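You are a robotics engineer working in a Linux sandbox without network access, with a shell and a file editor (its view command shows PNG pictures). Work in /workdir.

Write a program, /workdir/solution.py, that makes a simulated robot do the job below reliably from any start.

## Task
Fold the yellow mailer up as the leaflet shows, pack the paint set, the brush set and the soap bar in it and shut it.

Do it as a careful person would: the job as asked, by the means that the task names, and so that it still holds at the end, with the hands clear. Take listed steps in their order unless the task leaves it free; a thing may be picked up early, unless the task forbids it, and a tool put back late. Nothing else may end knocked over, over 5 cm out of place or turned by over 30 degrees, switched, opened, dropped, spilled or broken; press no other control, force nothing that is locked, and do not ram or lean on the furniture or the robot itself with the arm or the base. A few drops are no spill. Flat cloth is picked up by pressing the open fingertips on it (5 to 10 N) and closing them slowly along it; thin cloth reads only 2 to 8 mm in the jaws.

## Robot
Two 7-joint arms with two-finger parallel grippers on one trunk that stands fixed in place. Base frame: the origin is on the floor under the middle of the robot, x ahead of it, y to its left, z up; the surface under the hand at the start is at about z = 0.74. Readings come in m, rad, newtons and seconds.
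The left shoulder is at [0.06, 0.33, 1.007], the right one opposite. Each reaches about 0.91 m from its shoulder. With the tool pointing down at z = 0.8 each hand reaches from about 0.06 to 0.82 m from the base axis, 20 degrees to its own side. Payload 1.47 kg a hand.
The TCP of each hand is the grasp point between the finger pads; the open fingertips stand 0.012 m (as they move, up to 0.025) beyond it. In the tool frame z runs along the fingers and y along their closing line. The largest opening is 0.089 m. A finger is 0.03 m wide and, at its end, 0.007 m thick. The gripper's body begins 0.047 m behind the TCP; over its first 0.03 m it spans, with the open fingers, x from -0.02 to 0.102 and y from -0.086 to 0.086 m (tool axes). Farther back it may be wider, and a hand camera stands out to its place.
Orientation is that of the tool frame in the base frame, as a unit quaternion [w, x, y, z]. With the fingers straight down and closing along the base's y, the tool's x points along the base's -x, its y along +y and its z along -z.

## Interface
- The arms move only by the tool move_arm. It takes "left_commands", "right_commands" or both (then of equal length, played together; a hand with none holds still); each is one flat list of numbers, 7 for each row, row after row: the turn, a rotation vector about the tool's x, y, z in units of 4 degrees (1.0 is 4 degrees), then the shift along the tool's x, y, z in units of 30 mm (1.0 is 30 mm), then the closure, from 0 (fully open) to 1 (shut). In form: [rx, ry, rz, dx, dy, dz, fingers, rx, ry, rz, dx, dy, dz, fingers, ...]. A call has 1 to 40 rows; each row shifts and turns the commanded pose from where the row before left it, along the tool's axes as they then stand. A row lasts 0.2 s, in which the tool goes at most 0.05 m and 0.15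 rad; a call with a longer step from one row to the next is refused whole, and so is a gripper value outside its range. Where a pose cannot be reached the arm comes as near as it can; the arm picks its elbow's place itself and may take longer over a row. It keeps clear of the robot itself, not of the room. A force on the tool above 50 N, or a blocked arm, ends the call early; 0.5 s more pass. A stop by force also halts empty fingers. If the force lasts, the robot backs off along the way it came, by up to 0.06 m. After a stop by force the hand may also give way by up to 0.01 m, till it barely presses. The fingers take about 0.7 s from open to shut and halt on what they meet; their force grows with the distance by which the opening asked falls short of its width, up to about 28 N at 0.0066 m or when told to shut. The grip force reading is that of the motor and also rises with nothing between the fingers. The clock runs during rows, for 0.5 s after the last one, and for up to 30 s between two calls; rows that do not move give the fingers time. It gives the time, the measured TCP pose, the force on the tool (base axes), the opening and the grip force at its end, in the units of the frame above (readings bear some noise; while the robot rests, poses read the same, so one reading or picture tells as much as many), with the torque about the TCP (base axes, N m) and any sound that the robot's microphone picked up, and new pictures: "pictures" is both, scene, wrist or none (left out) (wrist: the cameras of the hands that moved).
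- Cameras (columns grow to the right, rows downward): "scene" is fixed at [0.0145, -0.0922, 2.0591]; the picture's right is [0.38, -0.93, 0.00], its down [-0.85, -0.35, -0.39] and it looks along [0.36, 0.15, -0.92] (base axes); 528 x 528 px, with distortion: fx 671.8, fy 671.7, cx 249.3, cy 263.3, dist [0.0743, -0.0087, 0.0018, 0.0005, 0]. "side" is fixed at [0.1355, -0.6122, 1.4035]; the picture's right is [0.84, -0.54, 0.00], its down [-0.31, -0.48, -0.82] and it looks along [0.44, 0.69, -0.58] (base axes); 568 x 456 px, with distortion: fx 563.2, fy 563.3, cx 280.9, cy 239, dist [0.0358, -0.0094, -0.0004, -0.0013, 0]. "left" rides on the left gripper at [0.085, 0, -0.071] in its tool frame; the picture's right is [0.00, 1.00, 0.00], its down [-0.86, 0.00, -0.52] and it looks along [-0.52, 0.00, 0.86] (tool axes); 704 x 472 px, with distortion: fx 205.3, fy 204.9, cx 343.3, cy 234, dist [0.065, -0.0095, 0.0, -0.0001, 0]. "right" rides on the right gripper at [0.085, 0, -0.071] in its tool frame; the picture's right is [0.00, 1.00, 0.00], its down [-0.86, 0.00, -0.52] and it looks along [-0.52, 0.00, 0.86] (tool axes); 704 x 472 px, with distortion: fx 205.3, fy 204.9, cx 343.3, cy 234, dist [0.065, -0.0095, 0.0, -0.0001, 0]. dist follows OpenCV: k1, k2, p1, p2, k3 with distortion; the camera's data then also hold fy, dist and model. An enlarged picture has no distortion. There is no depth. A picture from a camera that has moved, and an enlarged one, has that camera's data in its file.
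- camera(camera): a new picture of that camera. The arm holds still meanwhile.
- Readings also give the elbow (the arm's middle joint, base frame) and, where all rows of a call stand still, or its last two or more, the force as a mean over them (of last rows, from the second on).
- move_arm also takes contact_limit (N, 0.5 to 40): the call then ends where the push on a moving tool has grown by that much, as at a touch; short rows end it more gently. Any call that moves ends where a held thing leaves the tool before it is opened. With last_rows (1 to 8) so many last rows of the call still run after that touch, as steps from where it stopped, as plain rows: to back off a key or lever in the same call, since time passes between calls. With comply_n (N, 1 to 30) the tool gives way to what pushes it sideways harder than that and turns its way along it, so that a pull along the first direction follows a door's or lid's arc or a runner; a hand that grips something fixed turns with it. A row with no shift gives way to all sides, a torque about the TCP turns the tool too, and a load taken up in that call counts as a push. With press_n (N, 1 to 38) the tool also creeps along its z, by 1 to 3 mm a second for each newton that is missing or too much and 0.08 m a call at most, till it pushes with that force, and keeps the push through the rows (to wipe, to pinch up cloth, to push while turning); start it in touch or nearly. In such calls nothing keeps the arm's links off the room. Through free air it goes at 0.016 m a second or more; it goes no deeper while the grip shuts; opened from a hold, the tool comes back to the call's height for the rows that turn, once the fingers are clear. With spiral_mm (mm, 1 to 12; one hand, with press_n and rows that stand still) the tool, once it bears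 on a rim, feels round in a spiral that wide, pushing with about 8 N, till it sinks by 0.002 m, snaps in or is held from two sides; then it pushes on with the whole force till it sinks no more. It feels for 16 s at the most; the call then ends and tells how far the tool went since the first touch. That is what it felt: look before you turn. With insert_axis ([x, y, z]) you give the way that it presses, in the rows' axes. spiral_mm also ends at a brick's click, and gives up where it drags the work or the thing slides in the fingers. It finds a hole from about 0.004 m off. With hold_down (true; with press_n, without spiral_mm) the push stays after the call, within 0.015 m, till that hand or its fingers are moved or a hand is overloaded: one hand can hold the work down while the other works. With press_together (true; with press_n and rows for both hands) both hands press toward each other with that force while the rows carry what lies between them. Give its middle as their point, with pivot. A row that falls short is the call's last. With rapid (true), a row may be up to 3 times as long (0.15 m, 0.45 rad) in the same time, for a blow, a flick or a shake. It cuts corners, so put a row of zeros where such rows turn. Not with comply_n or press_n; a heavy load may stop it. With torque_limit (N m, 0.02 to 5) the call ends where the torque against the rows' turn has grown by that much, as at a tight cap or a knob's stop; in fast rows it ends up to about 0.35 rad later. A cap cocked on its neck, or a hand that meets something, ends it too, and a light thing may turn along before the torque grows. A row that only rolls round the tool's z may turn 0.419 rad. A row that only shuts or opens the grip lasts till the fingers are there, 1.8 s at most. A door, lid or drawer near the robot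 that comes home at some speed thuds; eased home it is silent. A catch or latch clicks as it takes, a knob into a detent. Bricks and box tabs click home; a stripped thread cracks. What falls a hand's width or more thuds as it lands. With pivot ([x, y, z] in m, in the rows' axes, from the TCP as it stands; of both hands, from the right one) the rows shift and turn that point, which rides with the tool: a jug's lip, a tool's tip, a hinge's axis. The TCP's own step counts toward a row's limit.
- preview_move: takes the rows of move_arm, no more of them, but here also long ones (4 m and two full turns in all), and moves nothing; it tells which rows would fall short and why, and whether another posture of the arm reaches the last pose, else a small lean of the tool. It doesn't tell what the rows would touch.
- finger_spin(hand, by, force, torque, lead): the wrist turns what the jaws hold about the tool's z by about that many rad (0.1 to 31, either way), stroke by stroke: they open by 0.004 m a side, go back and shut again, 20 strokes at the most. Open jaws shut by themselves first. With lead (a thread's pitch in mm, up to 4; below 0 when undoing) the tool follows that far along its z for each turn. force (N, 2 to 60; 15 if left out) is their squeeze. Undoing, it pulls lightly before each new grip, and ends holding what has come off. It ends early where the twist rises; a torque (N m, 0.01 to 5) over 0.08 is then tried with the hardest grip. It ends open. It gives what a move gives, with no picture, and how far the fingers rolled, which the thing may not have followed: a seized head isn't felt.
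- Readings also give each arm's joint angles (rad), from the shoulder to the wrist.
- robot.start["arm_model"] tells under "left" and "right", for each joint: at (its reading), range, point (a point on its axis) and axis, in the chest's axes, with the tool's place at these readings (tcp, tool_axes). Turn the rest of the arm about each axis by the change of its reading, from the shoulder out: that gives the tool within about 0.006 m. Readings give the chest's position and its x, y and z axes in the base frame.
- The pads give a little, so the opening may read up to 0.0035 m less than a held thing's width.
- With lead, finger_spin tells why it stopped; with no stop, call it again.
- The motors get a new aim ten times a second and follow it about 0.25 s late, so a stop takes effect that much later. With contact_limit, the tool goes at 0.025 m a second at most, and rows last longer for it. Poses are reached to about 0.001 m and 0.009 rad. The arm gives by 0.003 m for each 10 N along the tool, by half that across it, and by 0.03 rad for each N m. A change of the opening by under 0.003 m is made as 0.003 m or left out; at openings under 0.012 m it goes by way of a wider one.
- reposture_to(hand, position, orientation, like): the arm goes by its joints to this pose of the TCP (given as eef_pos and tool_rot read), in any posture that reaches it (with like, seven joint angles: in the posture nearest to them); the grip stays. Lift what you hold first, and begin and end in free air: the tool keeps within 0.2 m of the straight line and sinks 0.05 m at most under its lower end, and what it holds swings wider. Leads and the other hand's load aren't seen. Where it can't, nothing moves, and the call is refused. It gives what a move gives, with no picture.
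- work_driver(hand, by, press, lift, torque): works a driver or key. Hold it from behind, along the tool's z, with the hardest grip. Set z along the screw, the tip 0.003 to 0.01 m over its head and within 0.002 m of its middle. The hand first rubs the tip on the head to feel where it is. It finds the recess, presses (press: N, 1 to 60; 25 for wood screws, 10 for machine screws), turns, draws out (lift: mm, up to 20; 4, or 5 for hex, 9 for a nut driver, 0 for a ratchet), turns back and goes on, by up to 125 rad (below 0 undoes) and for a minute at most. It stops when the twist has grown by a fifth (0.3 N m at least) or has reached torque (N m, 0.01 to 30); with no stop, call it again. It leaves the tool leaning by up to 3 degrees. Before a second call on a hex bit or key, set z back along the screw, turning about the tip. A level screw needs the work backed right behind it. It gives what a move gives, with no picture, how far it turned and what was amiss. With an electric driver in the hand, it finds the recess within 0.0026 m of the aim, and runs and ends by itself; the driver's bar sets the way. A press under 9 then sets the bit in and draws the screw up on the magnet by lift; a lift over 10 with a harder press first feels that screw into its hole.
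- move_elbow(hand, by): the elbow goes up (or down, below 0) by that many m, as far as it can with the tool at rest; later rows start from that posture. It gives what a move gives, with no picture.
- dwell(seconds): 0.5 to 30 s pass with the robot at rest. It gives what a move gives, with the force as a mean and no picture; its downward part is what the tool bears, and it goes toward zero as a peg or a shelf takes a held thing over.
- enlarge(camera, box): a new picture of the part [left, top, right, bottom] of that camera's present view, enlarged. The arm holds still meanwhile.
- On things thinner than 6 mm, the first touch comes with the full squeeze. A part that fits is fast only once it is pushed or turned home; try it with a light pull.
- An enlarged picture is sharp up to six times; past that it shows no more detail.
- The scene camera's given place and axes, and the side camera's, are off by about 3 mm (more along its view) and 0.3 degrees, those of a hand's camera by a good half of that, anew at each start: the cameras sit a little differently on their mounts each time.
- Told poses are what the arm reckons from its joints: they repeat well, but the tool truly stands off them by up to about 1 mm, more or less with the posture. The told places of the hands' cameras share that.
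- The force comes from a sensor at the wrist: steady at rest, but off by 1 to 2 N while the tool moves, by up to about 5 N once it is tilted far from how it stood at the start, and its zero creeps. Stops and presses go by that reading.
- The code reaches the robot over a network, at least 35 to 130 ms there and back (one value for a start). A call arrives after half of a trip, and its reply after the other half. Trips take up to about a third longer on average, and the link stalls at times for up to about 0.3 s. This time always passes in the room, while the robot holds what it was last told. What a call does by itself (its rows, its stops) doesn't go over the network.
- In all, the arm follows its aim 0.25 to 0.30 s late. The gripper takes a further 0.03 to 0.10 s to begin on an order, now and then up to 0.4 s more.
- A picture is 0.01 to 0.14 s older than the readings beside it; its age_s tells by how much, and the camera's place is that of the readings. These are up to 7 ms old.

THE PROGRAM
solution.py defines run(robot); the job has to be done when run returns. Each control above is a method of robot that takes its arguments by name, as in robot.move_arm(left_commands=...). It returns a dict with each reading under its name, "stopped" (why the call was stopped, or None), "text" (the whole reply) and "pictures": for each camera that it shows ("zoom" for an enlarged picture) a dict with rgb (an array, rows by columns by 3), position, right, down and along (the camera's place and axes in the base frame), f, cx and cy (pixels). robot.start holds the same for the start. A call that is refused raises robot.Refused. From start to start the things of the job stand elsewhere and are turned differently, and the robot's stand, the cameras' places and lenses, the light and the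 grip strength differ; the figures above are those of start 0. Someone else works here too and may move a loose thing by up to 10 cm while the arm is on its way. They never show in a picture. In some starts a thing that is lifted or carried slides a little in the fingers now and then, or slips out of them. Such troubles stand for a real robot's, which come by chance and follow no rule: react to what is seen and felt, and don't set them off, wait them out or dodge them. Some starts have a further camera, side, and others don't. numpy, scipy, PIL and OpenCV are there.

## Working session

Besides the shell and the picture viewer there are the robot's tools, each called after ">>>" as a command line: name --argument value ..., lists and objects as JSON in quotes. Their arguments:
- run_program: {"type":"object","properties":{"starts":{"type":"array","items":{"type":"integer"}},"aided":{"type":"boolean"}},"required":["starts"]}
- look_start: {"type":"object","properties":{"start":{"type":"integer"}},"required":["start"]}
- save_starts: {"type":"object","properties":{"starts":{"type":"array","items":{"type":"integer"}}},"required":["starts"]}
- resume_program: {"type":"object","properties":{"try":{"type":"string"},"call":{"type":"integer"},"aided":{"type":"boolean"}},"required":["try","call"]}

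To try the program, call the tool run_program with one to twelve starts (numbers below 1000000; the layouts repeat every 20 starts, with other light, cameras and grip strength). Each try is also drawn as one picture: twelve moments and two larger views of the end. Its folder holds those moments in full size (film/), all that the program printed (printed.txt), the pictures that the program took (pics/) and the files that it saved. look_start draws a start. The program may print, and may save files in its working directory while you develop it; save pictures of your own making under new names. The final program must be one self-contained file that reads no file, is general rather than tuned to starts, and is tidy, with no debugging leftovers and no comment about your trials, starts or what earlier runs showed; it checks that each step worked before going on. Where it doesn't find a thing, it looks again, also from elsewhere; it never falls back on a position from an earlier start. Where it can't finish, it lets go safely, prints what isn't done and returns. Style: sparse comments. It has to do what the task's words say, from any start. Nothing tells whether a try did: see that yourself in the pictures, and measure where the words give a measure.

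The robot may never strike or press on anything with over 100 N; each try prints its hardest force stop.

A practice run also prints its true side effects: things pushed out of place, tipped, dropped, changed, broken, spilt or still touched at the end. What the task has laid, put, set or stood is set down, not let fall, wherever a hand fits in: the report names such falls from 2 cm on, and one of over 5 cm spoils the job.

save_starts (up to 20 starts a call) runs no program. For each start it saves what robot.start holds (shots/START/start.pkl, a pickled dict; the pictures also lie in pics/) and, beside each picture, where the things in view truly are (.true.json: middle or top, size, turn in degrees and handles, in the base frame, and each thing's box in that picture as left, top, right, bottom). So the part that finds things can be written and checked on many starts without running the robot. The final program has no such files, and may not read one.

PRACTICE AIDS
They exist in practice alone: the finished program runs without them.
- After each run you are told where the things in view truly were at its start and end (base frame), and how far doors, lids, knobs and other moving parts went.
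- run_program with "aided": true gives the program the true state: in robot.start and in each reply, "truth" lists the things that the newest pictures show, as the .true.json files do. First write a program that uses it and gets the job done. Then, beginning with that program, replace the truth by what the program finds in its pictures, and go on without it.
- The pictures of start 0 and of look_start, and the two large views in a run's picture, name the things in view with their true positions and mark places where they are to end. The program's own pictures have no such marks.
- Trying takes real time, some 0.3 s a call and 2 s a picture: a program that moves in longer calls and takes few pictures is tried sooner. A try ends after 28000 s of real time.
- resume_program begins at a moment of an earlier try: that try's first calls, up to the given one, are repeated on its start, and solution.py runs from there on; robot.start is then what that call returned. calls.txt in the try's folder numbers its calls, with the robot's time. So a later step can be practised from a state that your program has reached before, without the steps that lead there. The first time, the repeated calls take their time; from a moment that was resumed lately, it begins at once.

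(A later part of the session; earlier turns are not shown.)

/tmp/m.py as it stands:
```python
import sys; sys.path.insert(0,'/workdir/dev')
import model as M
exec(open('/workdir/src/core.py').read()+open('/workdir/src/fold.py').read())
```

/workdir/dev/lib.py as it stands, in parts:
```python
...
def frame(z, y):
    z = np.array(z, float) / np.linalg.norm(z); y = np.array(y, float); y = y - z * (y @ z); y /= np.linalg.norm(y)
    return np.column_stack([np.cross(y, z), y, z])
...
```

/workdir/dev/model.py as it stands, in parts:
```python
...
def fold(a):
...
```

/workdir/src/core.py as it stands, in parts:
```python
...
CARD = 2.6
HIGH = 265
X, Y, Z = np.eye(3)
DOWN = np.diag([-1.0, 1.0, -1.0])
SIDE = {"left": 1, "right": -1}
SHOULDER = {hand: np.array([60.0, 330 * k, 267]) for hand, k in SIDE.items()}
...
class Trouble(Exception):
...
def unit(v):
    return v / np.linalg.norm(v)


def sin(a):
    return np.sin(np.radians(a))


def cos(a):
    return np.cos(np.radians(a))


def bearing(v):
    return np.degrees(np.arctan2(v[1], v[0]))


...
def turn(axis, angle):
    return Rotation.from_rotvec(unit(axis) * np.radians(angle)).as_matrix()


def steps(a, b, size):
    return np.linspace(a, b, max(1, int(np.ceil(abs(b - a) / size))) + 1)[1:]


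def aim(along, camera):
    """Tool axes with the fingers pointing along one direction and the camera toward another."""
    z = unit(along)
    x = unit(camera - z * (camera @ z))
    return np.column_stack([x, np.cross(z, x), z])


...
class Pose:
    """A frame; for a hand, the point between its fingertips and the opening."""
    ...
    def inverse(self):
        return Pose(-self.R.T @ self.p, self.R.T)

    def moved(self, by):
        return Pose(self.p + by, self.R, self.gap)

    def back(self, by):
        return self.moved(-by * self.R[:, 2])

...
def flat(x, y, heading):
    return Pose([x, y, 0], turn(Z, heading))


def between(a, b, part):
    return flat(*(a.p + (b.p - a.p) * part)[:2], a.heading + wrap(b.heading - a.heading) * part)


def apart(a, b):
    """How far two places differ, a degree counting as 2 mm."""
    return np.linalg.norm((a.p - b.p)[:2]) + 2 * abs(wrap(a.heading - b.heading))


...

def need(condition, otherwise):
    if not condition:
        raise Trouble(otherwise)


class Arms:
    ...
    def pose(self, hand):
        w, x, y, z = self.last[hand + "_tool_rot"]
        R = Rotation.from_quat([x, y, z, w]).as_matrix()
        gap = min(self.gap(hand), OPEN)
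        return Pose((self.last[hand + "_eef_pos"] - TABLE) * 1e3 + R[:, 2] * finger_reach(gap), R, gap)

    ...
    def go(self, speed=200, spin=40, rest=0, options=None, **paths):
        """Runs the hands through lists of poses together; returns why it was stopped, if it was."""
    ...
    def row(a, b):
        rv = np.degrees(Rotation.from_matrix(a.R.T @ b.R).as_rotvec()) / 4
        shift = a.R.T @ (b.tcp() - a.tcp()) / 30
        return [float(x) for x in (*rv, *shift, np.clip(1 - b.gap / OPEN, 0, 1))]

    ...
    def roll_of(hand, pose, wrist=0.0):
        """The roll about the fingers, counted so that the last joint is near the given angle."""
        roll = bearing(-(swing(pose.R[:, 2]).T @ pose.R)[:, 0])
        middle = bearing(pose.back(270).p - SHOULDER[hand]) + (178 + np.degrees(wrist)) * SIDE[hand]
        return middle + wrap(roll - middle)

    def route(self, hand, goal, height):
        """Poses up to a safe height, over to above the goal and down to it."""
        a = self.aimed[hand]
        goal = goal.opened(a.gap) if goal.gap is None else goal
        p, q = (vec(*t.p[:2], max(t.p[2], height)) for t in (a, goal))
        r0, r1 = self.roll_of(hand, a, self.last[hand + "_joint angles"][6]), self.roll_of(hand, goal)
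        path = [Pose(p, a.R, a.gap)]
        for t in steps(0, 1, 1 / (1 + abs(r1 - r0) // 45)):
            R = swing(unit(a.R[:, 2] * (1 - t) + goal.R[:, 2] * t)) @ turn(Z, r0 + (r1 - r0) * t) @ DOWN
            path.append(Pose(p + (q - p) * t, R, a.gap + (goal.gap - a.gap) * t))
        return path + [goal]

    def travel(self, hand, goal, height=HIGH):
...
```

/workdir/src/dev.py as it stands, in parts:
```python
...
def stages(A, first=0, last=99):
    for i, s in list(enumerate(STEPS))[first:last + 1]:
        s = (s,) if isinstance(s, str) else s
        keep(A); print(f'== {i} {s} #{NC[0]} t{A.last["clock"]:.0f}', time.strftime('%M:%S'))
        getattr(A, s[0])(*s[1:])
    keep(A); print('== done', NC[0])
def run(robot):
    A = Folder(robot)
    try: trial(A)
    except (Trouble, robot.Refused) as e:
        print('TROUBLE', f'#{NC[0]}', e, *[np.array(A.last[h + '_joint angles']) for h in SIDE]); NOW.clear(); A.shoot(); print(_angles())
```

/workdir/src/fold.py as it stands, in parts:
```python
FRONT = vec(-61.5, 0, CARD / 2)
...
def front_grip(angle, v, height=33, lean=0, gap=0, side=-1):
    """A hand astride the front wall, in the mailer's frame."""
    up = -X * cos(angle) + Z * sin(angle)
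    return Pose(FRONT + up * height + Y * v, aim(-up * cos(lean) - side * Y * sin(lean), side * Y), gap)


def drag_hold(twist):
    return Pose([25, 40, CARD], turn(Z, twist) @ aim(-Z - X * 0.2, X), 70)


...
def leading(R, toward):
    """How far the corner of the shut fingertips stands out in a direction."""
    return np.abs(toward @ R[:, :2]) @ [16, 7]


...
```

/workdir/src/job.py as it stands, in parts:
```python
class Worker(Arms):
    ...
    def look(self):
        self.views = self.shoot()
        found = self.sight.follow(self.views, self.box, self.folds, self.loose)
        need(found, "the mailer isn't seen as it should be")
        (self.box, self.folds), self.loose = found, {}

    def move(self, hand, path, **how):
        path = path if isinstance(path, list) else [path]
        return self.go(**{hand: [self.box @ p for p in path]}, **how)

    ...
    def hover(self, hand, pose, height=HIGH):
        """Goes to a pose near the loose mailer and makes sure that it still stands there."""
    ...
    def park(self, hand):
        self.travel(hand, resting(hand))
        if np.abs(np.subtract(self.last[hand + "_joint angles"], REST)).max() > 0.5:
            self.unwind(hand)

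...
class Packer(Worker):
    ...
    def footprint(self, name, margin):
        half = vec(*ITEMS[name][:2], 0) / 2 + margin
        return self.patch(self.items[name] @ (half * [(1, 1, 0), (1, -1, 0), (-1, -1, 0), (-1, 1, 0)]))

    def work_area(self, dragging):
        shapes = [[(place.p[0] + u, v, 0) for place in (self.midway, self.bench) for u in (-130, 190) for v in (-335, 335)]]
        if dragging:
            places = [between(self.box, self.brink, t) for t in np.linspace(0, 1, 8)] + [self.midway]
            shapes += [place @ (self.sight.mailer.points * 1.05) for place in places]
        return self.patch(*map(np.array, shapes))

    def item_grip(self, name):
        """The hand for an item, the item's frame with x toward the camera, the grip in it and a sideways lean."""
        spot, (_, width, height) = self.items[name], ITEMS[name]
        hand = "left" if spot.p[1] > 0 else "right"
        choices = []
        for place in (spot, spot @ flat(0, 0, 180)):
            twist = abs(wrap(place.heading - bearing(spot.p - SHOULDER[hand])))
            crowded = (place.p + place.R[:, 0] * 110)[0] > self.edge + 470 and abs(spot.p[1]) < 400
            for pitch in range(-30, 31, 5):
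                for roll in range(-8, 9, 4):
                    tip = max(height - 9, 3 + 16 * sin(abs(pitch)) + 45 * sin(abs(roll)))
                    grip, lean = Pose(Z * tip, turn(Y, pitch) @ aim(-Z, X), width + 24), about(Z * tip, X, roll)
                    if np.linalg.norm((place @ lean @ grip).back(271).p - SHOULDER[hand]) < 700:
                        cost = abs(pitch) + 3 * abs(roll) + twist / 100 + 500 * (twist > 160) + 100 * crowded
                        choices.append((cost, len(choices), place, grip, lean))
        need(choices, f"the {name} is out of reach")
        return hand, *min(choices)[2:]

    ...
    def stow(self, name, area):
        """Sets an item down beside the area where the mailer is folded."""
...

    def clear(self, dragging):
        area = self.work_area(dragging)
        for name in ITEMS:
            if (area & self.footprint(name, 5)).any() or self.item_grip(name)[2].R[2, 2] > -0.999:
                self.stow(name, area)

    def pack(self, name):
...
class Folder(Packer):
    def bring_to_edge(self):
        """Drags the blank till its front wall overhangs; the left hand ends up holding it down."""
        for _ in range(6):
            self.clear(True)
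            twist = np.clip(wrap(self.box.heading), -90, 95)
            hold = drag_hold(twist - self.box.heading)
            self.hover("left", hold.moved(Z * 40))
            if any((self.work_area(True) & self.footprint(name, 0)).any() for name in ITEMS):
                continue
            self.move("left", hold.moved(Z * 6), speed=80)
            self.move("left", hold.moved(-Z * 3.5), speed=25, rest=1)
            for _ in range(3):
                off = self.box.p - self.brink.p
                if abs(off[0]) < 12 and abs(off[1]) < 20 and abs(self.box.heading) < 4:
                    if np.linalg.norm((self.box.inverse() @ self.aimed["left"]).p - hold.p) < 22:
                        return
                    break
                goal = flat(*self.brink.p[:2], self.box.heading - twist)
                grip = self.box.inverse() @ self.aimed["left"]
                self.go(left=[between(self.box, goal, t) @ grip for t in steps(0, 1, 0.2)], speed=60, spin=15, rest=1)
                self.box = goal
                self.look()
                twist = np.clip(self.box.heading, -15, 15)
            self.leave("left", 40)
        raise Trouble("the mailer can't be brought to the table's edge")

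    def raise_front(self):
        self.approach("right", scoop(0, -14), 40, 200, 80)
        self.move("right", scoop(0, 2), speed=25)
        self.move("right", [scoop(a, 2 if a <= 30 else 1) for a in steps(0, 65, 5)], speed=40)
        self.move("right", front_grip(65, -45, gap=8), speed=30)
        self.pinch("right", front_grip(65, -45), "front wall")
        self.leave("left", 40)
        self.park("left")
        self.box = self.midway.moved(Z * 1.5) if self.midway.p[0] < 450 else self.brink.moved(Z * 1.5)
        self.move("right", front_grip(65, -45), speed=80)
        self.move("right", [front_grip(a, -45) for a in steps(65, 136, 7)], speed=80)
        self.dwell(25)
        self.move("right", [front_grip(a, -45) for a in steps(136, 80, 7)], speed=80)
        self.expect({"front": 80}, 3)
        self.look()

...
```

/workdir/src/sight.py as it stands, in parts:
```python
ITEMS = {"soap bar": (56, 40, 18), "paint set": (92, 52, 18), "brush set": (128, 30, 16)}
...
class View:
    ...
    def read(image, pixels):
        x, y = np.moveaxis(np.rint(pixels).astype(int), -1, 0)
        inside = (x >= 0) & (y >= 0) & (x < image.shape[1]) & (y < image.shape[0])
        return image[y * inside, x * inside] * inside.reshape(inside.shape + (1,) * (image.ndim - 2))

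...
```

View /workdir/runs/048_start18/film.png

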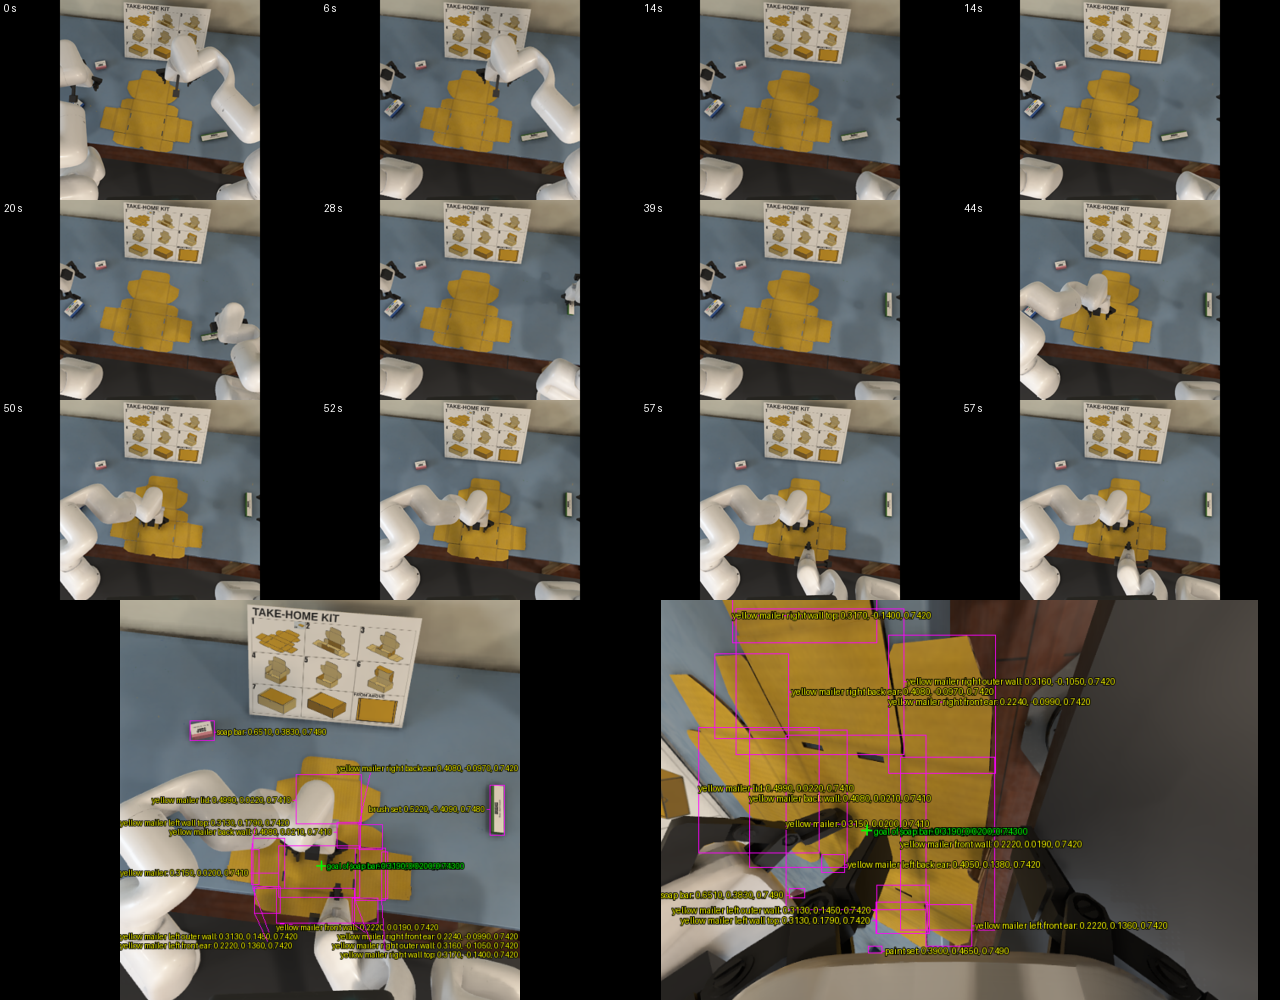

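```bash
cd /workdir && python3 - <<'E'
import re
p='src/core.py'; s=open(p).read()
s=s.replace('''            path.append(Pose(p + (q - p) * t, R, a.gap + (goal.gap - a.gap) * t))
        return path + [goal]
''','''            path.append(Pose(p + (q - p) * t, R, a.gap + (goal.gap - a.gap) * t))
        return [within_reach(hand, pose) for pose in path] + [goal]
''')
s=s.replace('''def need(condition''','''def wrist_from_shoulder(hand, pose):
    return pose.back(271).p - SHOULDER[hand]


def within_reach(hand, pose):
    """The pose, drawn in toward the shoulder at the same height if the arm would be stretched."""
    arm = wrist_from_shoulder(hand, pose)
    level = arm * (1, 1, 0)
    return pose.moved(-unit(level) * max(0, np.linalg.norm(level) - np.sqrt(max(0, REACH ** 2 - arm[2] ** 2))))


def need(condition''')
s=s.replace('HIGH = 265\n','HIGH = 265\nREACH = 700\n')
s=s.replace("bearing(pose.back(270).p - SHOULDER[hand])","bearing(wrist_from_shoulder(hand, pose))")
open(p,'w').write(s)

p='src/fold.py'; s=open(p).read()
s=s.replace('''def drag_hold(twist):
    return Pose([25, 40, CARD], turn(Z, twist) @ aim(-Z - X * 0.2, X), 70)
''','''def drag_touch(side, point):
    """Shut fingertips on a point of the blank, in the table's frame."""
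    R = aim(X * 0.2 - side * Y * 0.17 - Z, side * Y)
    return Pose([*point[:2], CARD + leading(R, Z)], R, 0)


def blank_hold():
    return Pose([25, 40, CARD], aim(-Z - X * 0.2, X), 70)
''')
open(p,'w').write(s)

p='src/job.py'; s=open(p).read()
s=s.replace("np.linalg.norm((place @ lean @ grip).back(271).p - SHOULDER[hand]) < 700","np.linalg.norm(wrist_from_shoulder(hand, place @ lean @ grip)) < REACH")
a=s.index('    def bring_to_edge'); b=s.index('    def raise_front')
s=s[:a]+'''    def at_brink(self):
        off = self.box.p - self.brink.p
        return abs(off[0]) < 10 and abs(off[1]) < 20 and abs(self.box.heading) < 4

    def drag(self):
        """Slides and turns the blank toward the table's edge under the fingertips of both hands."""
        before, twist = self.box, np.clip(-self.box.heading, -95, 95)
        goal = between(before, self.brink, min(1, 95 / max(abs(before.heading), 1)))
        spots = {hand: X * 30 + turn(Z, -twist / 2 - before.heading) @ Y * 100 * side for hand, side in SIDE.items()}
        touch = lambda places, z: {hand: [drag_touch(SIDE[hand], place @ spots[hand]).moved(Z * z) for place in places] for hand in SIDE}
        for hand, poses in touch([before], 40).items():
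            self.travel(hand, poses[0])
        self.look()
        if apart(before, self.box) > 15 or self.in_the_way(True):
            return
        self.go(**touch([self.box], 6), speed=80)
        self.go(**touch([self.box], -4), speed=25, rest=1)
        for _ in range(4):
            self.go(**touch([between(self.box, goal, t) for t in steps(0, 1, 0.1)], -4), speed=80, rest=1)
            self.box = goal
            self.look()
            spots = {hand: self.box.inverse() @ self.aimed[hand].p for hand in SIDE}
            if apart(self.box, goal) < 8 or min(spot[0] for spot in spots.values()) < -60:
                break
        self.go(**{hand: self.aimed[hand].moved(Z * 60) for hand in SIDE}, speed=120)

    def bring_to_edge(self):
        """Brings the blank's front wall over the table's edge; the left hand ends up holding the blank down."""
        for _ in range(6):
            self.clear(True)
            if not self.at_brink():
                self.drag()
                for hand in SIDE:
                    self.park(hand)
            if self.at_brink():
                self.hover("left", blank_hold().moved(Z * 40))
            if self.at_brink():
                self.move("left", blank_hold().moved(Z * 6), speed=80)
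                return self.move("left", blank_hold().moved(-Z * 3.5), speed=25, rest=1)
        raise Trouble("the mailer can't be brought to the table's edge")

'''+s[b:]
s=s.replace('''    def clear(self, dragging):
        area = self.work_area(dragging)
        for name in ITEMS:
            if (area & self.footprint(name, 5)).any() or self.item_grip(name)[2].R[2, 2] > -0.999:
                self.stow(name, area)
''','''    def in_the_way(self, dragging):
        area = self.work_area(dragging)
        return [name for name in ITEMS if (area & self.footprint(name, 5)).any()]

    def clear(self, dragging):
        for name in ITEMS:
            if name in self.in_the_way(dragging) or self.item_grip(name)[2].R[2, 2] > -0.999:
                self.stow(name, self.work_area(dragging))
''')
open(p,'w').write(s)

p='src/dev.py'; s=open(p).read()
s=s.replace("def run(robot):","""def preview(A, hand, poses):
    t = [A.aimed[hand]] + poses
    r = A.robot.preview_move(**{hand + '_commands': [x for a, b in zip(t, t[1:]) for x in A.row(a, b)]})
    return r['text'] if isinstance(r, dict) else str(r)
def run(robot):""")
open(p,'w').write(s)
E
cat > /tmp/r.py <<'E'
exec(open('/tmp/m.py').read())
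import json,glob
for s in range(20):
    t=json.load(open(glob.glob(f'/workdir/shots/{s}/pics/*scene.true.json')[0]))
    t=t if isinstance(t,list) else t.get('things',t)
    m=[x for x in t if x['name']=='yellow mailer']
    if not m: print(s,'-'); continue
    m=m[0]; box=flat(m['centre'][0]*1e3,m['centre'][1]*1e3,m['yaw']+90); tw=np.clip(-box.heading,-95,95)
    print(s,box.p[:2].round(),round(box.heading),[round(np.linalg.norm(wrist_from_shoulder(h,drag_touch(k,box@(X*30+turn(Z,-tw/2-box.heading)@Y*100*k))))) for h,k in SIDE.items()])
E
python3 /tmp/r.py
./mk <<'E'
def trial(A):
    stages(A, 0, 0)
    if A.edge > 240: return stages(A, 1, 3)
    def scoop2(angle, push, tilt, lean):
        R, gap = front_grip(tilt, 0, lean=lean).R, 80 - angle * 0.8
        rim = FRONT + 63 * (Z * sin(angle) - X * cos(angle)) - Y * 45
        return Pose(rim + R[:, 2] * 24 + (X * sin(tilt) + Z * cos(tilt)) * (gap / 2 + push), R, gap)
    for y in (0, -80, -160, 80):
        for tilt, lean in ((65, 0), (68, 0), (72, 0), (65, 15), (65, 28), (65, -15)):
            b = flat(A.edge + 76, y, 0)
            path = A.route('right', (b @ scoop2(0, -14, tilt, lean)).back(40), 200) + [b @ scoop2(0, -14, tilt, lean)] + [b @ scoop2(a, 2, tilt, lean) for a in (0, 30, 65)]
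            print(y, tilt, lean, wrist_from_shoulder('right', path[-4]) + SHOULDER['right'], len(path), preview(A, 'right', path).replace('\n', ' | ')[:230])
E
```

```text
0 [450.  25.] -2 [403, 422]
1 [512. -16.] -27 [500, 433]
2 [526. 121.] 7 [441, 546]
3 [495.  18.] -10 [455, 450]
4 [560.  35.] 7 [494, 533]
5 [525. -76.] 2 [512, 458]
6 [ 494. -164.] 93 [466, 460]
7 [434.  61.] -2 [375, 427]
8 [551.  31.] -14 [507, 502]
9 [590.   9.] -39 [571, 501]
10 [556.  33.] -15 [512, 506]
11 [454. -43.] 3 [433, 401]
12 [544.  91.] -32 [498, 504]
13 [402.  -9.] 25 [348, 389]
14 [505. -97.] -12 [520, 420]
15 [558.  70.] 5 [484, 545]
16 [392.  94.] -9 [331, 408]
17 [474.  13.] 30 [396, 467]
18 [354.  93.] -3 [290, 386]
19 [563.  87.] 12 [479, 564]
```

>>> run_program --starts '[8,18,6]' --aided true

```text
start 8: the program ran to its end; ended at 244 s after 106 calls; force stops 0; side effects: none; picture: runs/049_start8/film.png
truly, at the start (base frame, m): yellow mailer middle [0.551, 0.031, 0.741], turned -104.0 degrees; paint set middle [0.732, 0.356, 0.749], turned -86.0 degrees; yellow mailer inside top [0.555, 0.03, 0.743], turned -104.0 degrees; brush set middle [0.573, -0.369, 0.748], turned -91.0 degrees; soap bar middle [0.529, 0.318, 0.749], turned 82.0 degrees; yellow mailer right inner wall middle [0.503, -0.157, 0.741], turned to 0.0 degrees (shut 90.0, open 0.0); yellow mailer right wall top middle [0.511, -0.124, 0.741], turned to 0.0 degrees (shut 90.0, open 0.0); yellow mailer right front ear middle [0.433, -0.06, 0.741], turned to -0.0 degrees (shut 90.0, open 0.0); yellow mailer right outer wall middle [0.52, -0.09, 0.741], turned to 0.0 degrees (shut 90.0, open 0.0); yellow mailer right back ear middle [0.611, -0.105, 0.741], turned to 0.0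 degrees (shut 90.0, open 0.0); yellow mailer front wall middle [0.461, 0.054, 0.741], turned to 0.0 degrees (shut 90.0, open 0.0); yellow mailer left front ear middle [0.491, 0.168, 0.741], turned to -0.0 degrees (shut 90.0, open 0.0); yellow mailer back wall middle [0.641, 0.008, 0.741], turned to -0.0 degrees (shut 90.0, open 0.0); yellow mailer right lid wing middle [0.704, -0.117, 0.741], turned to 0.0 degrees (shut 90.0, open 0.0); yellow mailer left outer wall middle [0.581, 0.152, 0.741], turned to 0.0 degrees (shut 90.0, open 0.0); yellow mailer left wall top middle [0.59, 0.186, 0.741], turned to 0.0 degrees (shut 90.0, open 0.0)
truly, at the end (base frame, m): yellow mailer middle [0.502, -0.007, 0.741], turned -89.0 degrees; paint set middle [0.522, 0.506, 0.749], turned 0.0 degrees; yellow mailer inside top [0.506, -0.007, 0.743], turned -89.0 degrees; brush set middle [0.52, -0.41, 0.748], turned 0.0 degrees; soap bar middle [0.521, 0.411, 0.749], turned 0.0 degrees; yellow mailer right inner wall middle [0.504, -0.201, 0.742], turned to -0.0 degrees (shut 90.0, open 0.0); yellow mailer left inner wall middle [0.5, 0.187, 0.742], turned to -0.0 degrees (shut 90.0, open 0.0); yellow mailer right front ear middle [0.436, -0.125, 0.771], turned to -0.7 degrees (shut 90.0, open 0.0); yellow mailer right wall top middle [0.504, -0.167, 0.742], turned to 0.0 degrees (shut 90.0, open 0.0); yellow mailer right lid wing middle [0.593, -0.111, 0.862], turned to 0.3 degrees (shut 90.0, open 0.0); yellow mailer left front ear middle [0.433, 0.11, 0.771], turned to -0.7 degrees (shut 90.0, open 0.0); yellow mailer left wall top middle [0.5, 0.153, 0.742], turned to 0.0 degrees (shut 90.0, open 0.0); yellow mailer left lid wing middle [0.59, 0.099, 0.862], turned to 0.1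 degrees (shut 90.0, open 0.0); yellow mailer right outer wall middle [0.503, -0.132, 0.742], turned to 0.0 degrees (shut 90.0, open 0.0); yellow mailer left outer wall middle [0.5, 0.118, 0.742], turned to 0.3 degrees (shut 90.0, open 0.0); yellow mailer right back ear middle [0.572, -0.124, 0.771], turned to -0.2 degrees (shut 90.0, open 0.0)
truly, parts that move: yellow mailer right inner wall turns from 90 (shut) to 0 (open) degrees: 0 at the start, 0 to 0 on the way, -0 at the end; yellow mailer right wall top turns from 90 (shut) to 0 (open) degrees: 0 at the start, 0 to 0 on the way, 0 at the end; yellow mailer right front ear turns from 90 (shut) to 0 (open) degrees: -0 at the start, -0.7 to -0 on the way, -0.7 at the end; yellow mailer right outer wall turns from 90 (shut) to 0 (open) degrees: 0 at the start, 0 to 0.7 on the way, 0 at the end; yellow mailer right back ear turns from 90 (shut) to 0 (open) degrees: 0 at the start, -0.2 to 0.3 on the way, -0.2 at the end; yellow mailer front wall turns from 90 (shut) to 0 (open) degrees: 0 at the start, 0 to 134.7 on the way, 79.5 at the end; yellow mailer left front ear turns from 90 (shut) to 0 (open) degrees: -0 at the start, -0.7 to -0 on the way, -0.7 at the end; yellow mailer back wall turns from 90 (shut) to 0 (open) degrees: -0 at the start, -0.4 to 134.3 on the way, 76.6 at the end
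== 0 ('survey',) #0 t0 50:10
  look #5 0.97 [551.4  30.2 -14.2] err [ 0.4 -0.8 -0.2]  
== done 5
== 1 ('bring_to_edge',) #5 t17 50:29
  look #43 0.99 [550.8  30.8 -14.3] err [-0.2 -0.2 -0.3]  
  look #49 0.97 [522.6   9.1  -7.4] err [-0.4 -0.9 -0.4]  
  look #53 0.98 [517.6   4.7  -5.7] err [-0.4 -0.3  0.3]  
  look #57 0.98 [515.    2.9  -4.6] err [-0.  -0.1 -0.6]  
  look #61 0.98 [513.7   2.   -3.7] err [-0.3 -0.   0.3]  
  look #68 0.97 [514.    1.6  -3.5] err [ 0.  -0.4  0.5]  
== 2 ('raise_front',) #71 t126 52:30
  look #86 0.98 [504.   -7.4   0.2] err [ 0.  -1.4  0.2] tilt 1 front:79
== 3 ('raise_back',) #86 t176 53:57
 #96 reposture right [ 0.1 -0.3 -0.5  2.3  0.4  1.4  1.1]
 #97 l q [ 1.31  1.59 -1.18  2.35  2.96  2.35 -3.06]
 #103 reposture left [ 0.1 -0.3 -0.5  2.3  0.4  1.4  1.1]
  look #106 0.95 [502.1  -7.9   0.7] err [ 0.1 -0.9 -0.3]  
== done 106

start 18: the program ran to its end; ended at 20 s after 30 calls; force stops 0; side effects: none; picture: runs/049_start18/film.png
truly, at the start (base frame, m): yellow mailer middle [0.354, 0.093, 0.741], turned -93.0 degrees; paint set middle [0.39, 0.465, 0.749], turned 149.0 degrees; yellow mailer inside top [0.358, 0.093, 0.743], turned -93.0 degrees; brush set middle [0.336, -0.245, 0.748], turned -72.0 degrees; soap bar middle [0.651, 0.383, 0.749], turned 110.0 degrees; yellow mailer right back ear middle [0.44, -0.028, 0.741], turned to 0.0 degrees (shut 90.0, open 0.0); yellow mailer left inner wall middle [0.363, 0.287, 0.741], turned to 0.0 degrees (shut 90.0, open 0.0); yellow mailer right lid wing middle [0.534, -0.021, 0.741], turned to 0.0 degrees (shut 90.0, open 0.0); yellow mailer left wall top middle [0.362, 0.253, 0.741], turned to 0.0 degrees (shut 90.0, open 0.0); yellow mailer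 right outer wall middle [0.348, -0.032, 0.741], turned to 0.0 degrees (shut 90.0, open 0.0); yellow mailer back wall middle [0.447, 0.089, 0.741], turned to -0.0 degrees (shut 90.0, open 0.0); yellow mailer right wall top middle [0.346, -0.066, 0.741], turned to 0.0 degrees (shut 90.0, open 0.0); yellow mailer left outer wall middle [0.36, 0.218, 0.741], turned to 0.0 degrees (shut 90.0, open 0.0); yellow mailer lid middle [0.538, 0.084, 0.741], turned to -0.0 degrees (shut 90.0, open 0.0); yellow mailer right inner wall middle [0.344, -0.101, 0.741], turned to 0.0 degrees (shut 90.0, open 0.0); yellow mailer left back ear middle [0.451, 0.206, 0.741], turned to 0.0 degrees (shut 90.0, open 0.0)
truly, at the end (base frame, m): yellow mailer middle [0.354, 0.093, 0.741], turned -93.0 degrees; paint set middle [0.39, 0.465, 0.749], turned 149.0 degrees; yellow mailer inside top [0.358, 0.093, 0.743], turned -93.0 degrees; brush set middle [0.336, -0.245, 0.748], turned -72.0 degrees; soap bar middle [0.651, 0.383, 0.749], turned 110.0 degrees; yellow mailer left inner wall middle [0.363, 0.287, 0.741], turned to 0.0 degrees (shut 90.0, open 0.0); yellow mailer left wall top middle [0.362, 0.253, 0.741], turned to 0.0 degrees (shut 90.0, open 0.0); yellow mailer left outer wall middle [0.36, 0.218, 0.741], turned to 0.0 degrees (shut 90.0, open 0.0); yellow mailer left back ear middle [0.451, 0.206, 0.741], turned to 0.0 degrees (shut 90.0, open 0.0); yellow mailer left front ear middle [0.268, 0.215, 0.741], turned to -0.0 degrees (shut 90.0, open 0.0); yellow mailer left lid wing middle [0.544, 0.189, 0.741], turned to 0.0 degrees (shut 90.0, open 0.0); yellow mailer right inner wall middle [0.344, -0.101, 0.741], turned to 0.0 degrees (shut 90.0, open 0.0); yellow mailer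 back wall middle [0.447, 0.089, 0.741], turned to -0.0 degrees (shut 90.0, open 0.0); yellow mailer front wall middle [0.261, 0.098, 0.741], turned to 0.0 degrees (shut 90.0, open 0.0); yellow mailer right wall top middle [0.346, -0.066, 0.741], turned to 0.0 degrees (shut 90.0, open 0.0); yellow mailer lid middle [0.538, 0.084, 0.741], turned to -0.0 degrees (shut 90.0, open 0.0)
truly, parts that move: yellow mailer right back ear turns from 90 (shut) to 0 (open) degrees: 0 at the start, 0 to 0 on the way, 0 at the end; yellow mailer left inner wall turns from 90 (shut) to 0 (open) degrees: 0 at the start, 0 to 0 on the way, 0 at the end; yellow mailer right lid wing turns from 90 (shut) to 0 (open) degrees: 0 at the start, 0 to 0 on the way, 0 at the end; yellow mailer left wall top turns from 90 (shut) to 0 (open) degrees: 0 at the start, 0 to 0 on the way, 0 at the end; yellow mailer right outer wall turns from 90 (shut) to 0 (open) degrees: 0 at the start, 0 to 0 on the way, 0 at the end; yellow mailer back wall turns from 90 (shut) to 0 (open) degrees: -0 at the start, -0 to -0 on the way, -0 at the end; yellow mailer right wall top turns from 90 (shut) to 0 (open) degrees: 0 at the start, 0 to 0 on the way, 0 at the end; yellow mailer left outer wall turns from 90 (shut) to 0 (open) degrees: 0 at the start, 0 to 0 on the way, 0 at the end
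t: row 3, 4, 5, 6, 7 (row 3: joint 4, 7 at its end (1 is at the shoulder); short by 0.128 m and 0.0 rad; another posture of the arm reaches the last pose)
-160 68 0 [ 107.1 -205.   240.1] 7 right hand would fall short: row 3, 4, 5, 6, 7 (row 3: joint 4, 7 at its end (1 is at the shoulder); short by 0.121 m and 0.0 rad; another posture of the arm reaches the last pose)
-160 72 0 [ 123.9 -205.   244.2] 7 right hand would fall short: row 3, 4, 5, 6, 7 (row 3: joint 4, 7 at its end (1 is at the shoulder); short by 0.109 m and 0.0 rad; another posture of the arm reaches the last pose)
-160 65 15 [  98.2 -268.9  228.5] 7 right hand would fall short: row 3, 4, 5, 6, 7 (row 3: joint 2, 4 at its end (1 is at the shoulder); short by 0.175 m and 0.0 rad; no clear posture reaches the last pose from here; it does with the tool turned by [-0.244, 0.0, -0.
-160 65 28 [ 106.9 -321.   209.9] 7 right hand would fall short: row 2, 3, 4, 5, 6, 7 (row 2: the arm would meet the robot's body; short by 0.045 m and 0.07 rad; no clear posture reaches the last pose from here; it does with the tool turned by [-0.209, 0.157, 0.0] r
-160 65 -15 [  98.2 -141.1  228.5] 7 right hand would fall short: row 3, 4, 5, 6 (row 3: the arm would meet the robot's body; short by 0.062 m and 0.0 rad; another posture of the arm reaches the last pose)
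80 65 0 [ 94.7  35.  236.1] 7 right hand would fall short: row 4, 5 (row 4: the arm would meet the robot's body; short by 0.036 m and 0.0 rad; another posture of the arm reaches the last pose)
80 68 0 [107.1  35.  240.1] 7 right hand would fall short: row 4, 5 (row 4: the arm would meet the robot's body; short by 0.034 m and 0.0 rad; another posture of the arm reaches the last pose)
80 72 0 [123.9  35.  244.2] 7 right hand would fall short: row 4, 5 (row 4: the arm would meet the robot's body; short by 0.032 m and 0.0 rad; another posture of the arm reaches the last pose)
80 65 15 [ 98.2 -28.9 228.5] 7 right hand would fall short: row 4, 5 (row 4: the arm would meet the robot's body; short by 0.04 m and 0.0 rad; another posture of the arm reaches the last pose)
80 65 28 [106.9 -81.  209.9] 7 right hand would fall short: row 3, 4, 5, 6, 7 (row 3: the arm would meet the robot's body; short by 0.087 m and 0.0 rad; another posture of the arm reaches the last pose)
80 65 -15 [ 98.2  98.9 228.5] 14 right hand would fall short: row 11, 12 (row 11: the arm would meet the robot's body; short by 0.04 m and 0.0 rad; another posture of the arm reaches the last pose)

start 6: the program ran to its end; ended at 161 s after 90 calls; force stops 0; side effects: kit box is still touched; kit box front is still touched; picture: runs/049_start6/film.png
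truly, at the start (base frame, m): yellow mailer middle [0.494, -0.164, 0.741], turned 3.0 degrees; paint set middle [0.519, 0.212, 0.749], turned 34.0 degrees; yellow mailer inside top [0.494, -0.16, 0.743], turned 3.0 degrees; brush set middle [0.481, -0.538, 0.748], turned -145.0 degrees; soap bar middle [0.384, 0.183, 0.749], turned -144.0 degrees; yellow mailer left lid wing middle [0.379, 0.016, 0.741], turned to 0.0 degrees (shut 90.0, open 0.0); yellow mailer left front ear middle [0.382, -0.262, 0.741], turned to -0.0 degrees (shut 90.0, open 0.0); yellow mailer tuck flap middle [0.48, 0.108, 0.741], turned to -0.0 degrees (shut 90.0, open 0.0); yellow mailer lid middle [0.484, 0.02, 0.741], turned to -0.0 degrees (shut 90.0, open 0.0); yellow mailer front wall middle [0.499, -0.257, 0.741], turned to 0.0 degrees (shut 90.0, open 0.0); yellow mailer left outer wall middle [0.369, -0.171, 0.741], turned to -0.0 degrees (shut 90.0, open 0.0); yellow mailer left wall top middle [0.334, -0.172, 0.741], turned to 0.0 degrees (shut 90.0, open 0.0); yellow mailer left back ear middle [0.372, -0.079, 0.741], turned to 0.0 degrees (shut 90.0, open 0.0); yellow mailer left inner wall middle [0.3, -0.174, 0.741], turned to 0.0 degrees (shut 90.0, open 0.0); yellow mailer back wall middle [0.489, -0.071, 0.741], turned to -0.0 degrees (shut 90.0, open 0.0); yellow mailer right lid wing middle [0.59, 0.027, 0.741], turned to 0.0 degrees (shut 90.0, open 0.0)
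truly, at the end (base frame, m): yellow mailer middle [0.372, -0.003, 0.743], turned -87.0 degrees; paint set middle [0.404, 0.409, 0.749], turned 0.0 degrees; yellow mailer inside top [0.376, -0.003, 0.744], turned -87.0 degrees; brush set middle [0.481, -0.538, 0.748], turned -145.0 degrees; soap bar middle [0.524, 0.41, 0.749], turned -180.0 degrees; yellow mailer front wall middle [0.292, -0.007, 0.768], turned to 50.8 degrees (shut 90.0, open 0.0); yellow mailer back wall middle [0.465, 0.001, 0.742], turned to 1.1 degrees (shut 90.0, open 0.0); yellow mailer right front ear middle [0.298, -0.124, 0.768], turned to 0.0 degrees (shut 90.0, open 0.0); yellow mailer left outer wall middle [0.366, 0.121, 0.743], turned to 0.8 degrees (shut 90.0, open 0.0); yellow mailer left back ear middle [0.458, 0.118, 0.742], turned to 0.1 degrees (shut 90.0, open 0.0); yellow mailer left wall top middle [0.365, 0.156, 0.744], turned to 0.0 degrees (shut 90.0, open 0.0); yellow mailer left front ear middle [0.287, 0.11, 0.768], turned to 0.0 degrees (shut 90.0, open 0.0); yellow mailer right outer wall middle [0.378, -0.128, 0.743], turned to 0.0 degrees (shut 90.0, open 0.0); yellow mailer left inner wall middle [0.363, 0.191, 0.744], turned to 0.1 degrees (shut 90.0, open 0.0); yellow mailer right wall top middle [0.38, -0.163, 0.743], turned to 0.0 degrees (shut 90.0, open 0.0); yellow mailer lid middle [0.557, 0.006, 0.742], turned to 0.0 degrees (shut 90.0, open 0.0)
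truly, parts that move: yellow mailer left lid wing turns from 90 (shut) to 0 (open) degrees: 0 at the start, 0 to 0.1 on the way, 0.1 at the end; yellow mailer left front ear turns from 90 (shut) to 0 (open) degrees: -0 at the start, -0 to -0 on the way, 0 at the end; yellow mailer tuck flap turns from 90 (shut) to 0 (open) degrees: -0 at the start, -0 to -0 on the way, 0 at the end; yellow mailer lid turns from 90 (shut) to 0 (open) degrees: -0 at the start, -0 to -0 on the way, 0 at the end; yellow mailer front wall turns from 90 (shut) to 0 (open) degrees: 0 at the start, 0 to 50.8 on the way, 50.8 at the end; yellow mailer left outer wall turns from 90 (shut) to 0 (open) degrees: -0 at the start, -0 to 1.1 on the way, 0.8 at the end; yellow mailer left wall top turns from 90 (shut) to 0 (open) degrees: 0 at the start, -0.1 to 0.1 on the way, 0 at the end; yellow mailer left back ear turns from 90 (shut) to 0 (open) degrees: 0 at the start, 0 to 0.1 on the way, 0.1 at the end
== 0 ('survey',) #0 t0 50:10
  look #5 0.95 [ 495.3 -164.    93. ] err [ 1.3  0.  -0. ]  
== done 5
== 1 ('bring_to_edge',) #5 t17 50:27
 #17 reposture left [ 0.1 -0.3 -0.5  2.3  0.4  1.4  1.1]
  look #33 0.99 [ 494.3 -164.5   92.9] err [ 0.3 -0.5 -0.1]  
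 #34 l q [ 0.36  0.44  0.43  2.21 -0.62  0.32  2.86]
 #35 l q [ 0.39  0.46  0.41  2.21 -0.65  0.3   2.88]
  look #39 0.98 [422.4 -80.5  58. ] err [0.4 0.5 0. ]  
  look #43 0.87 [394.7 -48.2  28.6] err [ 0.7  0.8 -0.4]  
  look #47 0.93 [373.8 -28.6  13.7] err [-0.2  1.4 -0.3]  
 #48 l q [-0.49  0.91  1.14  2.1  -1.32  0.73  3.  ]
  look #51 0.94 [365.8 -16.7   6.7] err [ 0.8  1.3 -0.3]  
 #52 l q [-0.67  1.23  1.52  2.1  -1.47  1.16  3.  ]
 #52 right hand out of reach, approached as far as the arm can: row 3 (row 3: the arm would meet the other arm; short by 0.004 m and 0.0 rad) [ 1.1  0.5 -0.1  1.9 -0.1  0.5  2.7]
 #54 reposture left [ 0.1 -0.3 -0.6  2.3  0.4  1.4  1.1]
 #56 reposture right [ 0.1 -0.3 -0.5  2.3  0.4  1.4  1.1]
  look #61 0.98 [364.9 -16.9   6.6] err [-0.1  0.1 -0.4]  
  look #67 0.98 [364.5  -4.9   2.4] err [0.5 0.1 0.4]  
  look #71 0.97 [363.3  -1.7   0.9] err [ 0.3  0.3 -0.1]  
  look #78 0.94 [362.7  -0.7   0.8] err [-0.3  1.3 -0.2]  
== 2 ('raise_front',) #81 t143 53:09
TROUBLE #87 the front wall isn't in the right hand [0.4 0.4 0.2 2.2 0.  0.7 0.6] [-0.3 -0.5  1.6  2.8  0.4  0.2  2.5]
front:51
```

```bash
cd /workdir && cut -c1-210 runs/049_start18/printed.txt | sed 's/right hand would fall short//'; sed -n 30,90p runs/049_start6/calls.txt | cut -c1-200 | grep -v camera; grep -n "right" runs/049_start8/printed.txt
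```

```text
== 0 ('survey',) #0 t0 50:10
 #2 reposture left [ 0.1 -0.3 -0.5  2.3  0.4  1.4  1.1]
  look #6 0.96 [352.5  93.   -2.8] err [-1.5 -0.   0.2]  
== done 6
0 65 0 [ 94.7 -45.  236.1] 7 : row 4, 5 (row 4: the arm would meet the robot's body; short by 0.036 m and 0.0 rad; another posture of the arm reaches the last pose)
0 68 0 [107.1 -45.  240.1] 7 : row 4, 5 (row 4: the arm would meet the robot's body; short by 0.034 m and 0.0 rad; another posture of the arm reaches the last pose)
0 72 0 [123.9 -45.  244.2] 7 : row 4, 5 (row 4: the arm would meet the robot's body; short by 0.032 m and 0.0 rad; another posture of the arm reaches the last pose)
0 65 15 [  98.2 -108.9  228.5] 7 : row 3, 4, 5, 6, 7 (row 3: the arm would meet the robot's body; short by 0.076 m and 0.0 rad; another posture of the arm reaches the last pose)
0 65 28 [ 106.9 -161.   209.9] 7 : row 3, 4, 5, 6, 7 (row 3: joint 4, 7 at its end (1 is at the shoulder); short by 0.154 m and 0.0 rad; another posture of the arm reaches the last po
0 65 -15 [ 98.2  18.9 228.5] 14 : row 11, 12 (row 11: the arm would meet the robot's body; short by 0.04 m and 0.0 rad; another posture of the arm reaches the last pose)
-80 65 0 [  94.7 -125.   236.1] 7 : row 3, 4, 5, 6, 7 (row 3: the arm would meet the robot's body; short by 0.064 m and 0.0 rad; another posture of the arm reaches the last pose)
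-80 68 0 [ 107.1 -125.   240.1] 7 : row 3, 4, 5, 6 (row 3: the arm would meet the robot's body; short by 0.031 m and 0.0 rad; another posture of the arm reaches the last pose)
-80 72 0 [ 123.9 -125.   244.2] 7 : row 3, 4, 5 (row 3: the arm would meet the robot's body; short by 0.011 m and 0.0 rad; another posture of the arm reaches the last pose)
-80 65 15 [  98.2 -188.9  228.5] 7 : row 3, 4, 5, 6, 7 (row 3: joint 4, 7 at its end (1 is at the shoulder); short by 0.147 m and 0.0 rad; another posture of the arm reaches the last 
-80 65 28 [ 106.9 -241.   209.9] 7 : row 2, 3, 4, 5, 6, 7 (row 2: the arm would meet the robot's body; short by 0.065 m and 0.105 rad; no clear posture reaches the last pose from here
-80 65 -15 [ 98.2 -61.1 228.5] 14 : row 11, 12 (row 11: the arm would meet the robot's body; short by 0.04 m and 0.0 rad; another posture of the arm reaches the last pose)
-160 65 0 [  94.7 -205.   236.1] 7 : row 3, 4, 5, 6, 7 (row 3: joint 4, 7 at its end (1 is at the shoulder); short by 0.128 m and 0.0 rad; another posture of the arm reaches the last 
-160 68 0 [ 107.1 -205.   240.1] 7 : row 3, 4, 5, 6, 7 (row 3: joint 4, 7 at its end (1 is at the shoulder); short by 0.121 m and 0.0 rad; another posture of the arm reaches the last 
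-160 72 0 [ 123.9 -205.   244.2] 7 : row 3, 4, 5, 6, 7 (row 3: joint 4, 7 at its end (1 is at the shoulder); short by 0.109 m and 0.0 rad; another posture of the arm reaches the last 
-160 65 15 [  98.2 -268.9  228.5] 7 : row 3, 4, 5, 6, 7 (row 3: joint 2, 4 at its end (1 is at the shoulder); short by 0.175 m and 0.0 rad; no clear posture reaches the last pose from
-160 65 28 [ 106.9 -321.   209.9] 7 : row 2, 3, 4, 5, 6, 7 (row 2: the arm would meet the robot's body; short by 0.045 m and 0.07 rad; no clear posture reaches the last pose from here
-160 65 -15 [  98.2 -141.1  228.5] 7 : row 3, 4, 5, 6 (row 3: the arm would meet the robot's body; short by 0.062 m and 0.0 rad; another posture of the arm reaches the last pose)
80 65 0 [ 94.7  35.  236.1] 7 : row 4, 5 (row 4: the arm would meet the robot's body; short by 0.036 m and 0.0 rad; another posture of the arm reaches the last pose)
80 68 0 [107.1  35.  240.1] 7 : row 4, 5 (row 4: the arm would meet the robot's body; short by 0.034 m and 0.0 rad; another posture of the arm reaches the last pose)
80 72 0 [123.9  35.  244.2] 7 : row 4, 5 (row 4: the arm would meet the robot's body; short by 0.032 m and 0.0 rad; another posture of the arm reaches the last pose)
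80 65 15 [ 98.2 -28.9 228.5] 7 : row 4, 5 (row 4: the arm would meet the robot's body; short by 0.04 m and 0.0 rad; another posture of the arm reaches the last pose)
80 65 28 [106.9 -81.  209.9] 7 : row 3, 4, 5, 6, 7 (row 3: the arm would meet the robot's body; short by 0.087 m and 0.0 rad; another posture of the arm reaches the last pose)
80 65 -15 [ 98.2  98.9 228.5] 14 : row 11, 12 (row 11: the arm would meet the robot's body; short by 0.04 m and 0.0 rad; another posture of the arm reaches the last pose)
30 69.5 s move_arm
34 71.5 s move_arm
35 72.7 s move_arm
36 78.1 s move_arm
40 83.5 s move_arm
44 87.9 s move_arm
48 92.3 s move_arm
52 94.8 s move_arm
53 98.4 s move_arm
54 102.7 s reposture_to
55 106.9 s move_arm
56 108.4 s reposture_to
57 111.5 s move_arm
58 115.3 s move_arm
62 118.0 s move_arm
63 119.2 s move_arm
64 122.0 s move_arm
68 125.6 s move_arm
72 127.5 s move_arm
73 130.5 s move_arm
74 133.7 s move_arm
75 138.7 s move_arm
79 141.0 s move_arm
80 142.2 s move_arm
81 143.4 s move_arm
82 146.8 s move_arm
83 148.1 s move_arm
84 149.6 s move_arm
85 152.8 s move_arm
86 154.1 s move_arm
87 160.5 s move_arm
14: #96 reposture right [ 0.1 -0.3 -0.5  2.3  0.4  1.4  1.1]
```

```bash
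cd /workdir && python3 - <<'E'
p='src/fold.py'; s=open(p).read()
s=s.replace('''def drag_touch(side, point):
    """Shut fingertips on a point of the blank, in the table's frame."""
    R = aim(X * 0.2 - side * Y * 0.17 - Z, side * Y)
''','''def drag_touch(point):
    """Shut fingertips on a point of the blank, in the table's frame."""
    R = blank_hold().R
''')
open(p,'w').write(s)
p='src/job.py'; s=open(p).read()
s=s.replace("drag_touch(SIDE[hand], place","drag_touch(place").replace("@ Y * 100 * side","@ Y * 112 * side").replace("for t in steps(0, 1, 0.1)], -4)","for t in steps(0, 1, 40 / max(apart(self.box, goal), 1))], -4)")
s=s.replace('''            self.box = goal
            self.look()
            spots''','''            self.note("dragged", *SIDE)
            self.box = goal
            self.look()
            spots''')
open(p,'w').write(s)
E
ls runs/049_start6/pics | tail -4; python3 dev/show.py 049_start6 "0(88|89|90)" 3 520 2>&1 | tail -1; cat dev/show.py
```

```text
108_left.json
108_left.png
109_right.json
109_right.png
ValueError: invalid literal for int() with base 10: '049_start6'
import sys,glob
from PIL import Image
# show.py RUNNO [pattern] [cols] [size] : montage of a run's pictures -> /tmp/a.png
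d=sorted(glob.glob(f'/workdir/runs/{int(sys.argv[1]):03d}_*'))
fs=[]
for x in d:
  for p in (sys.argv[2] if len(sys.argv)>2 else '*zoom').split(','): fs+=sorted(glob.glob(f'{x}/pics/{p}.png'))
c=int(sys.argv[3]) if len(sys.argv)>3 else 3; S=int(sys.argv[4]) if len(sys.argv)>4 else 440
if len(sys.argv)>5: fs=eval('fs['+sys.argv[5]+']')
ims=[Image.open(f).convert('RGB') for f in fs]
ims=[i.resize((S,int(S*i.height/i.width)),Image.LANCZOS) for i in ims]; H=max(i.height for i in ims)
W=Image.new('RGB',(S*min(c,len(ims)),H*((len(ims)+c-1)//c)))
for k,i in enumerate(ims): W.paste(i,(k%c*S,k//c*H))
W.save('/tmp/a.png'); print([f.split('/')[-1][:-4] for f in fs])
```

```bash
cd /workdir && python3 - <<'E'
p='dev/show.py'; s=open(p).read()
s=s.replace("d=sorted(glob.glob(f'/workdir/runs/{int(sys.argv[1]):03d}_*'))","a=sys.argv[1].split(':'); d=sorted(glob.glob(f'/workdir/runs/{int(a[0]):03d}_'+('start'+a[1] if a[1:] else '*')))")
open(p,'w').write(s)
E
python3 dev/show.py 49:6 "10[6-9]*" 2 600; ls runs/048_start18/pics | tail -5
```

```text
['107_scene', '108_left', '109_right']
040_scene.png
041_left.json
041_left.png
042_right.json
042_right.png
```

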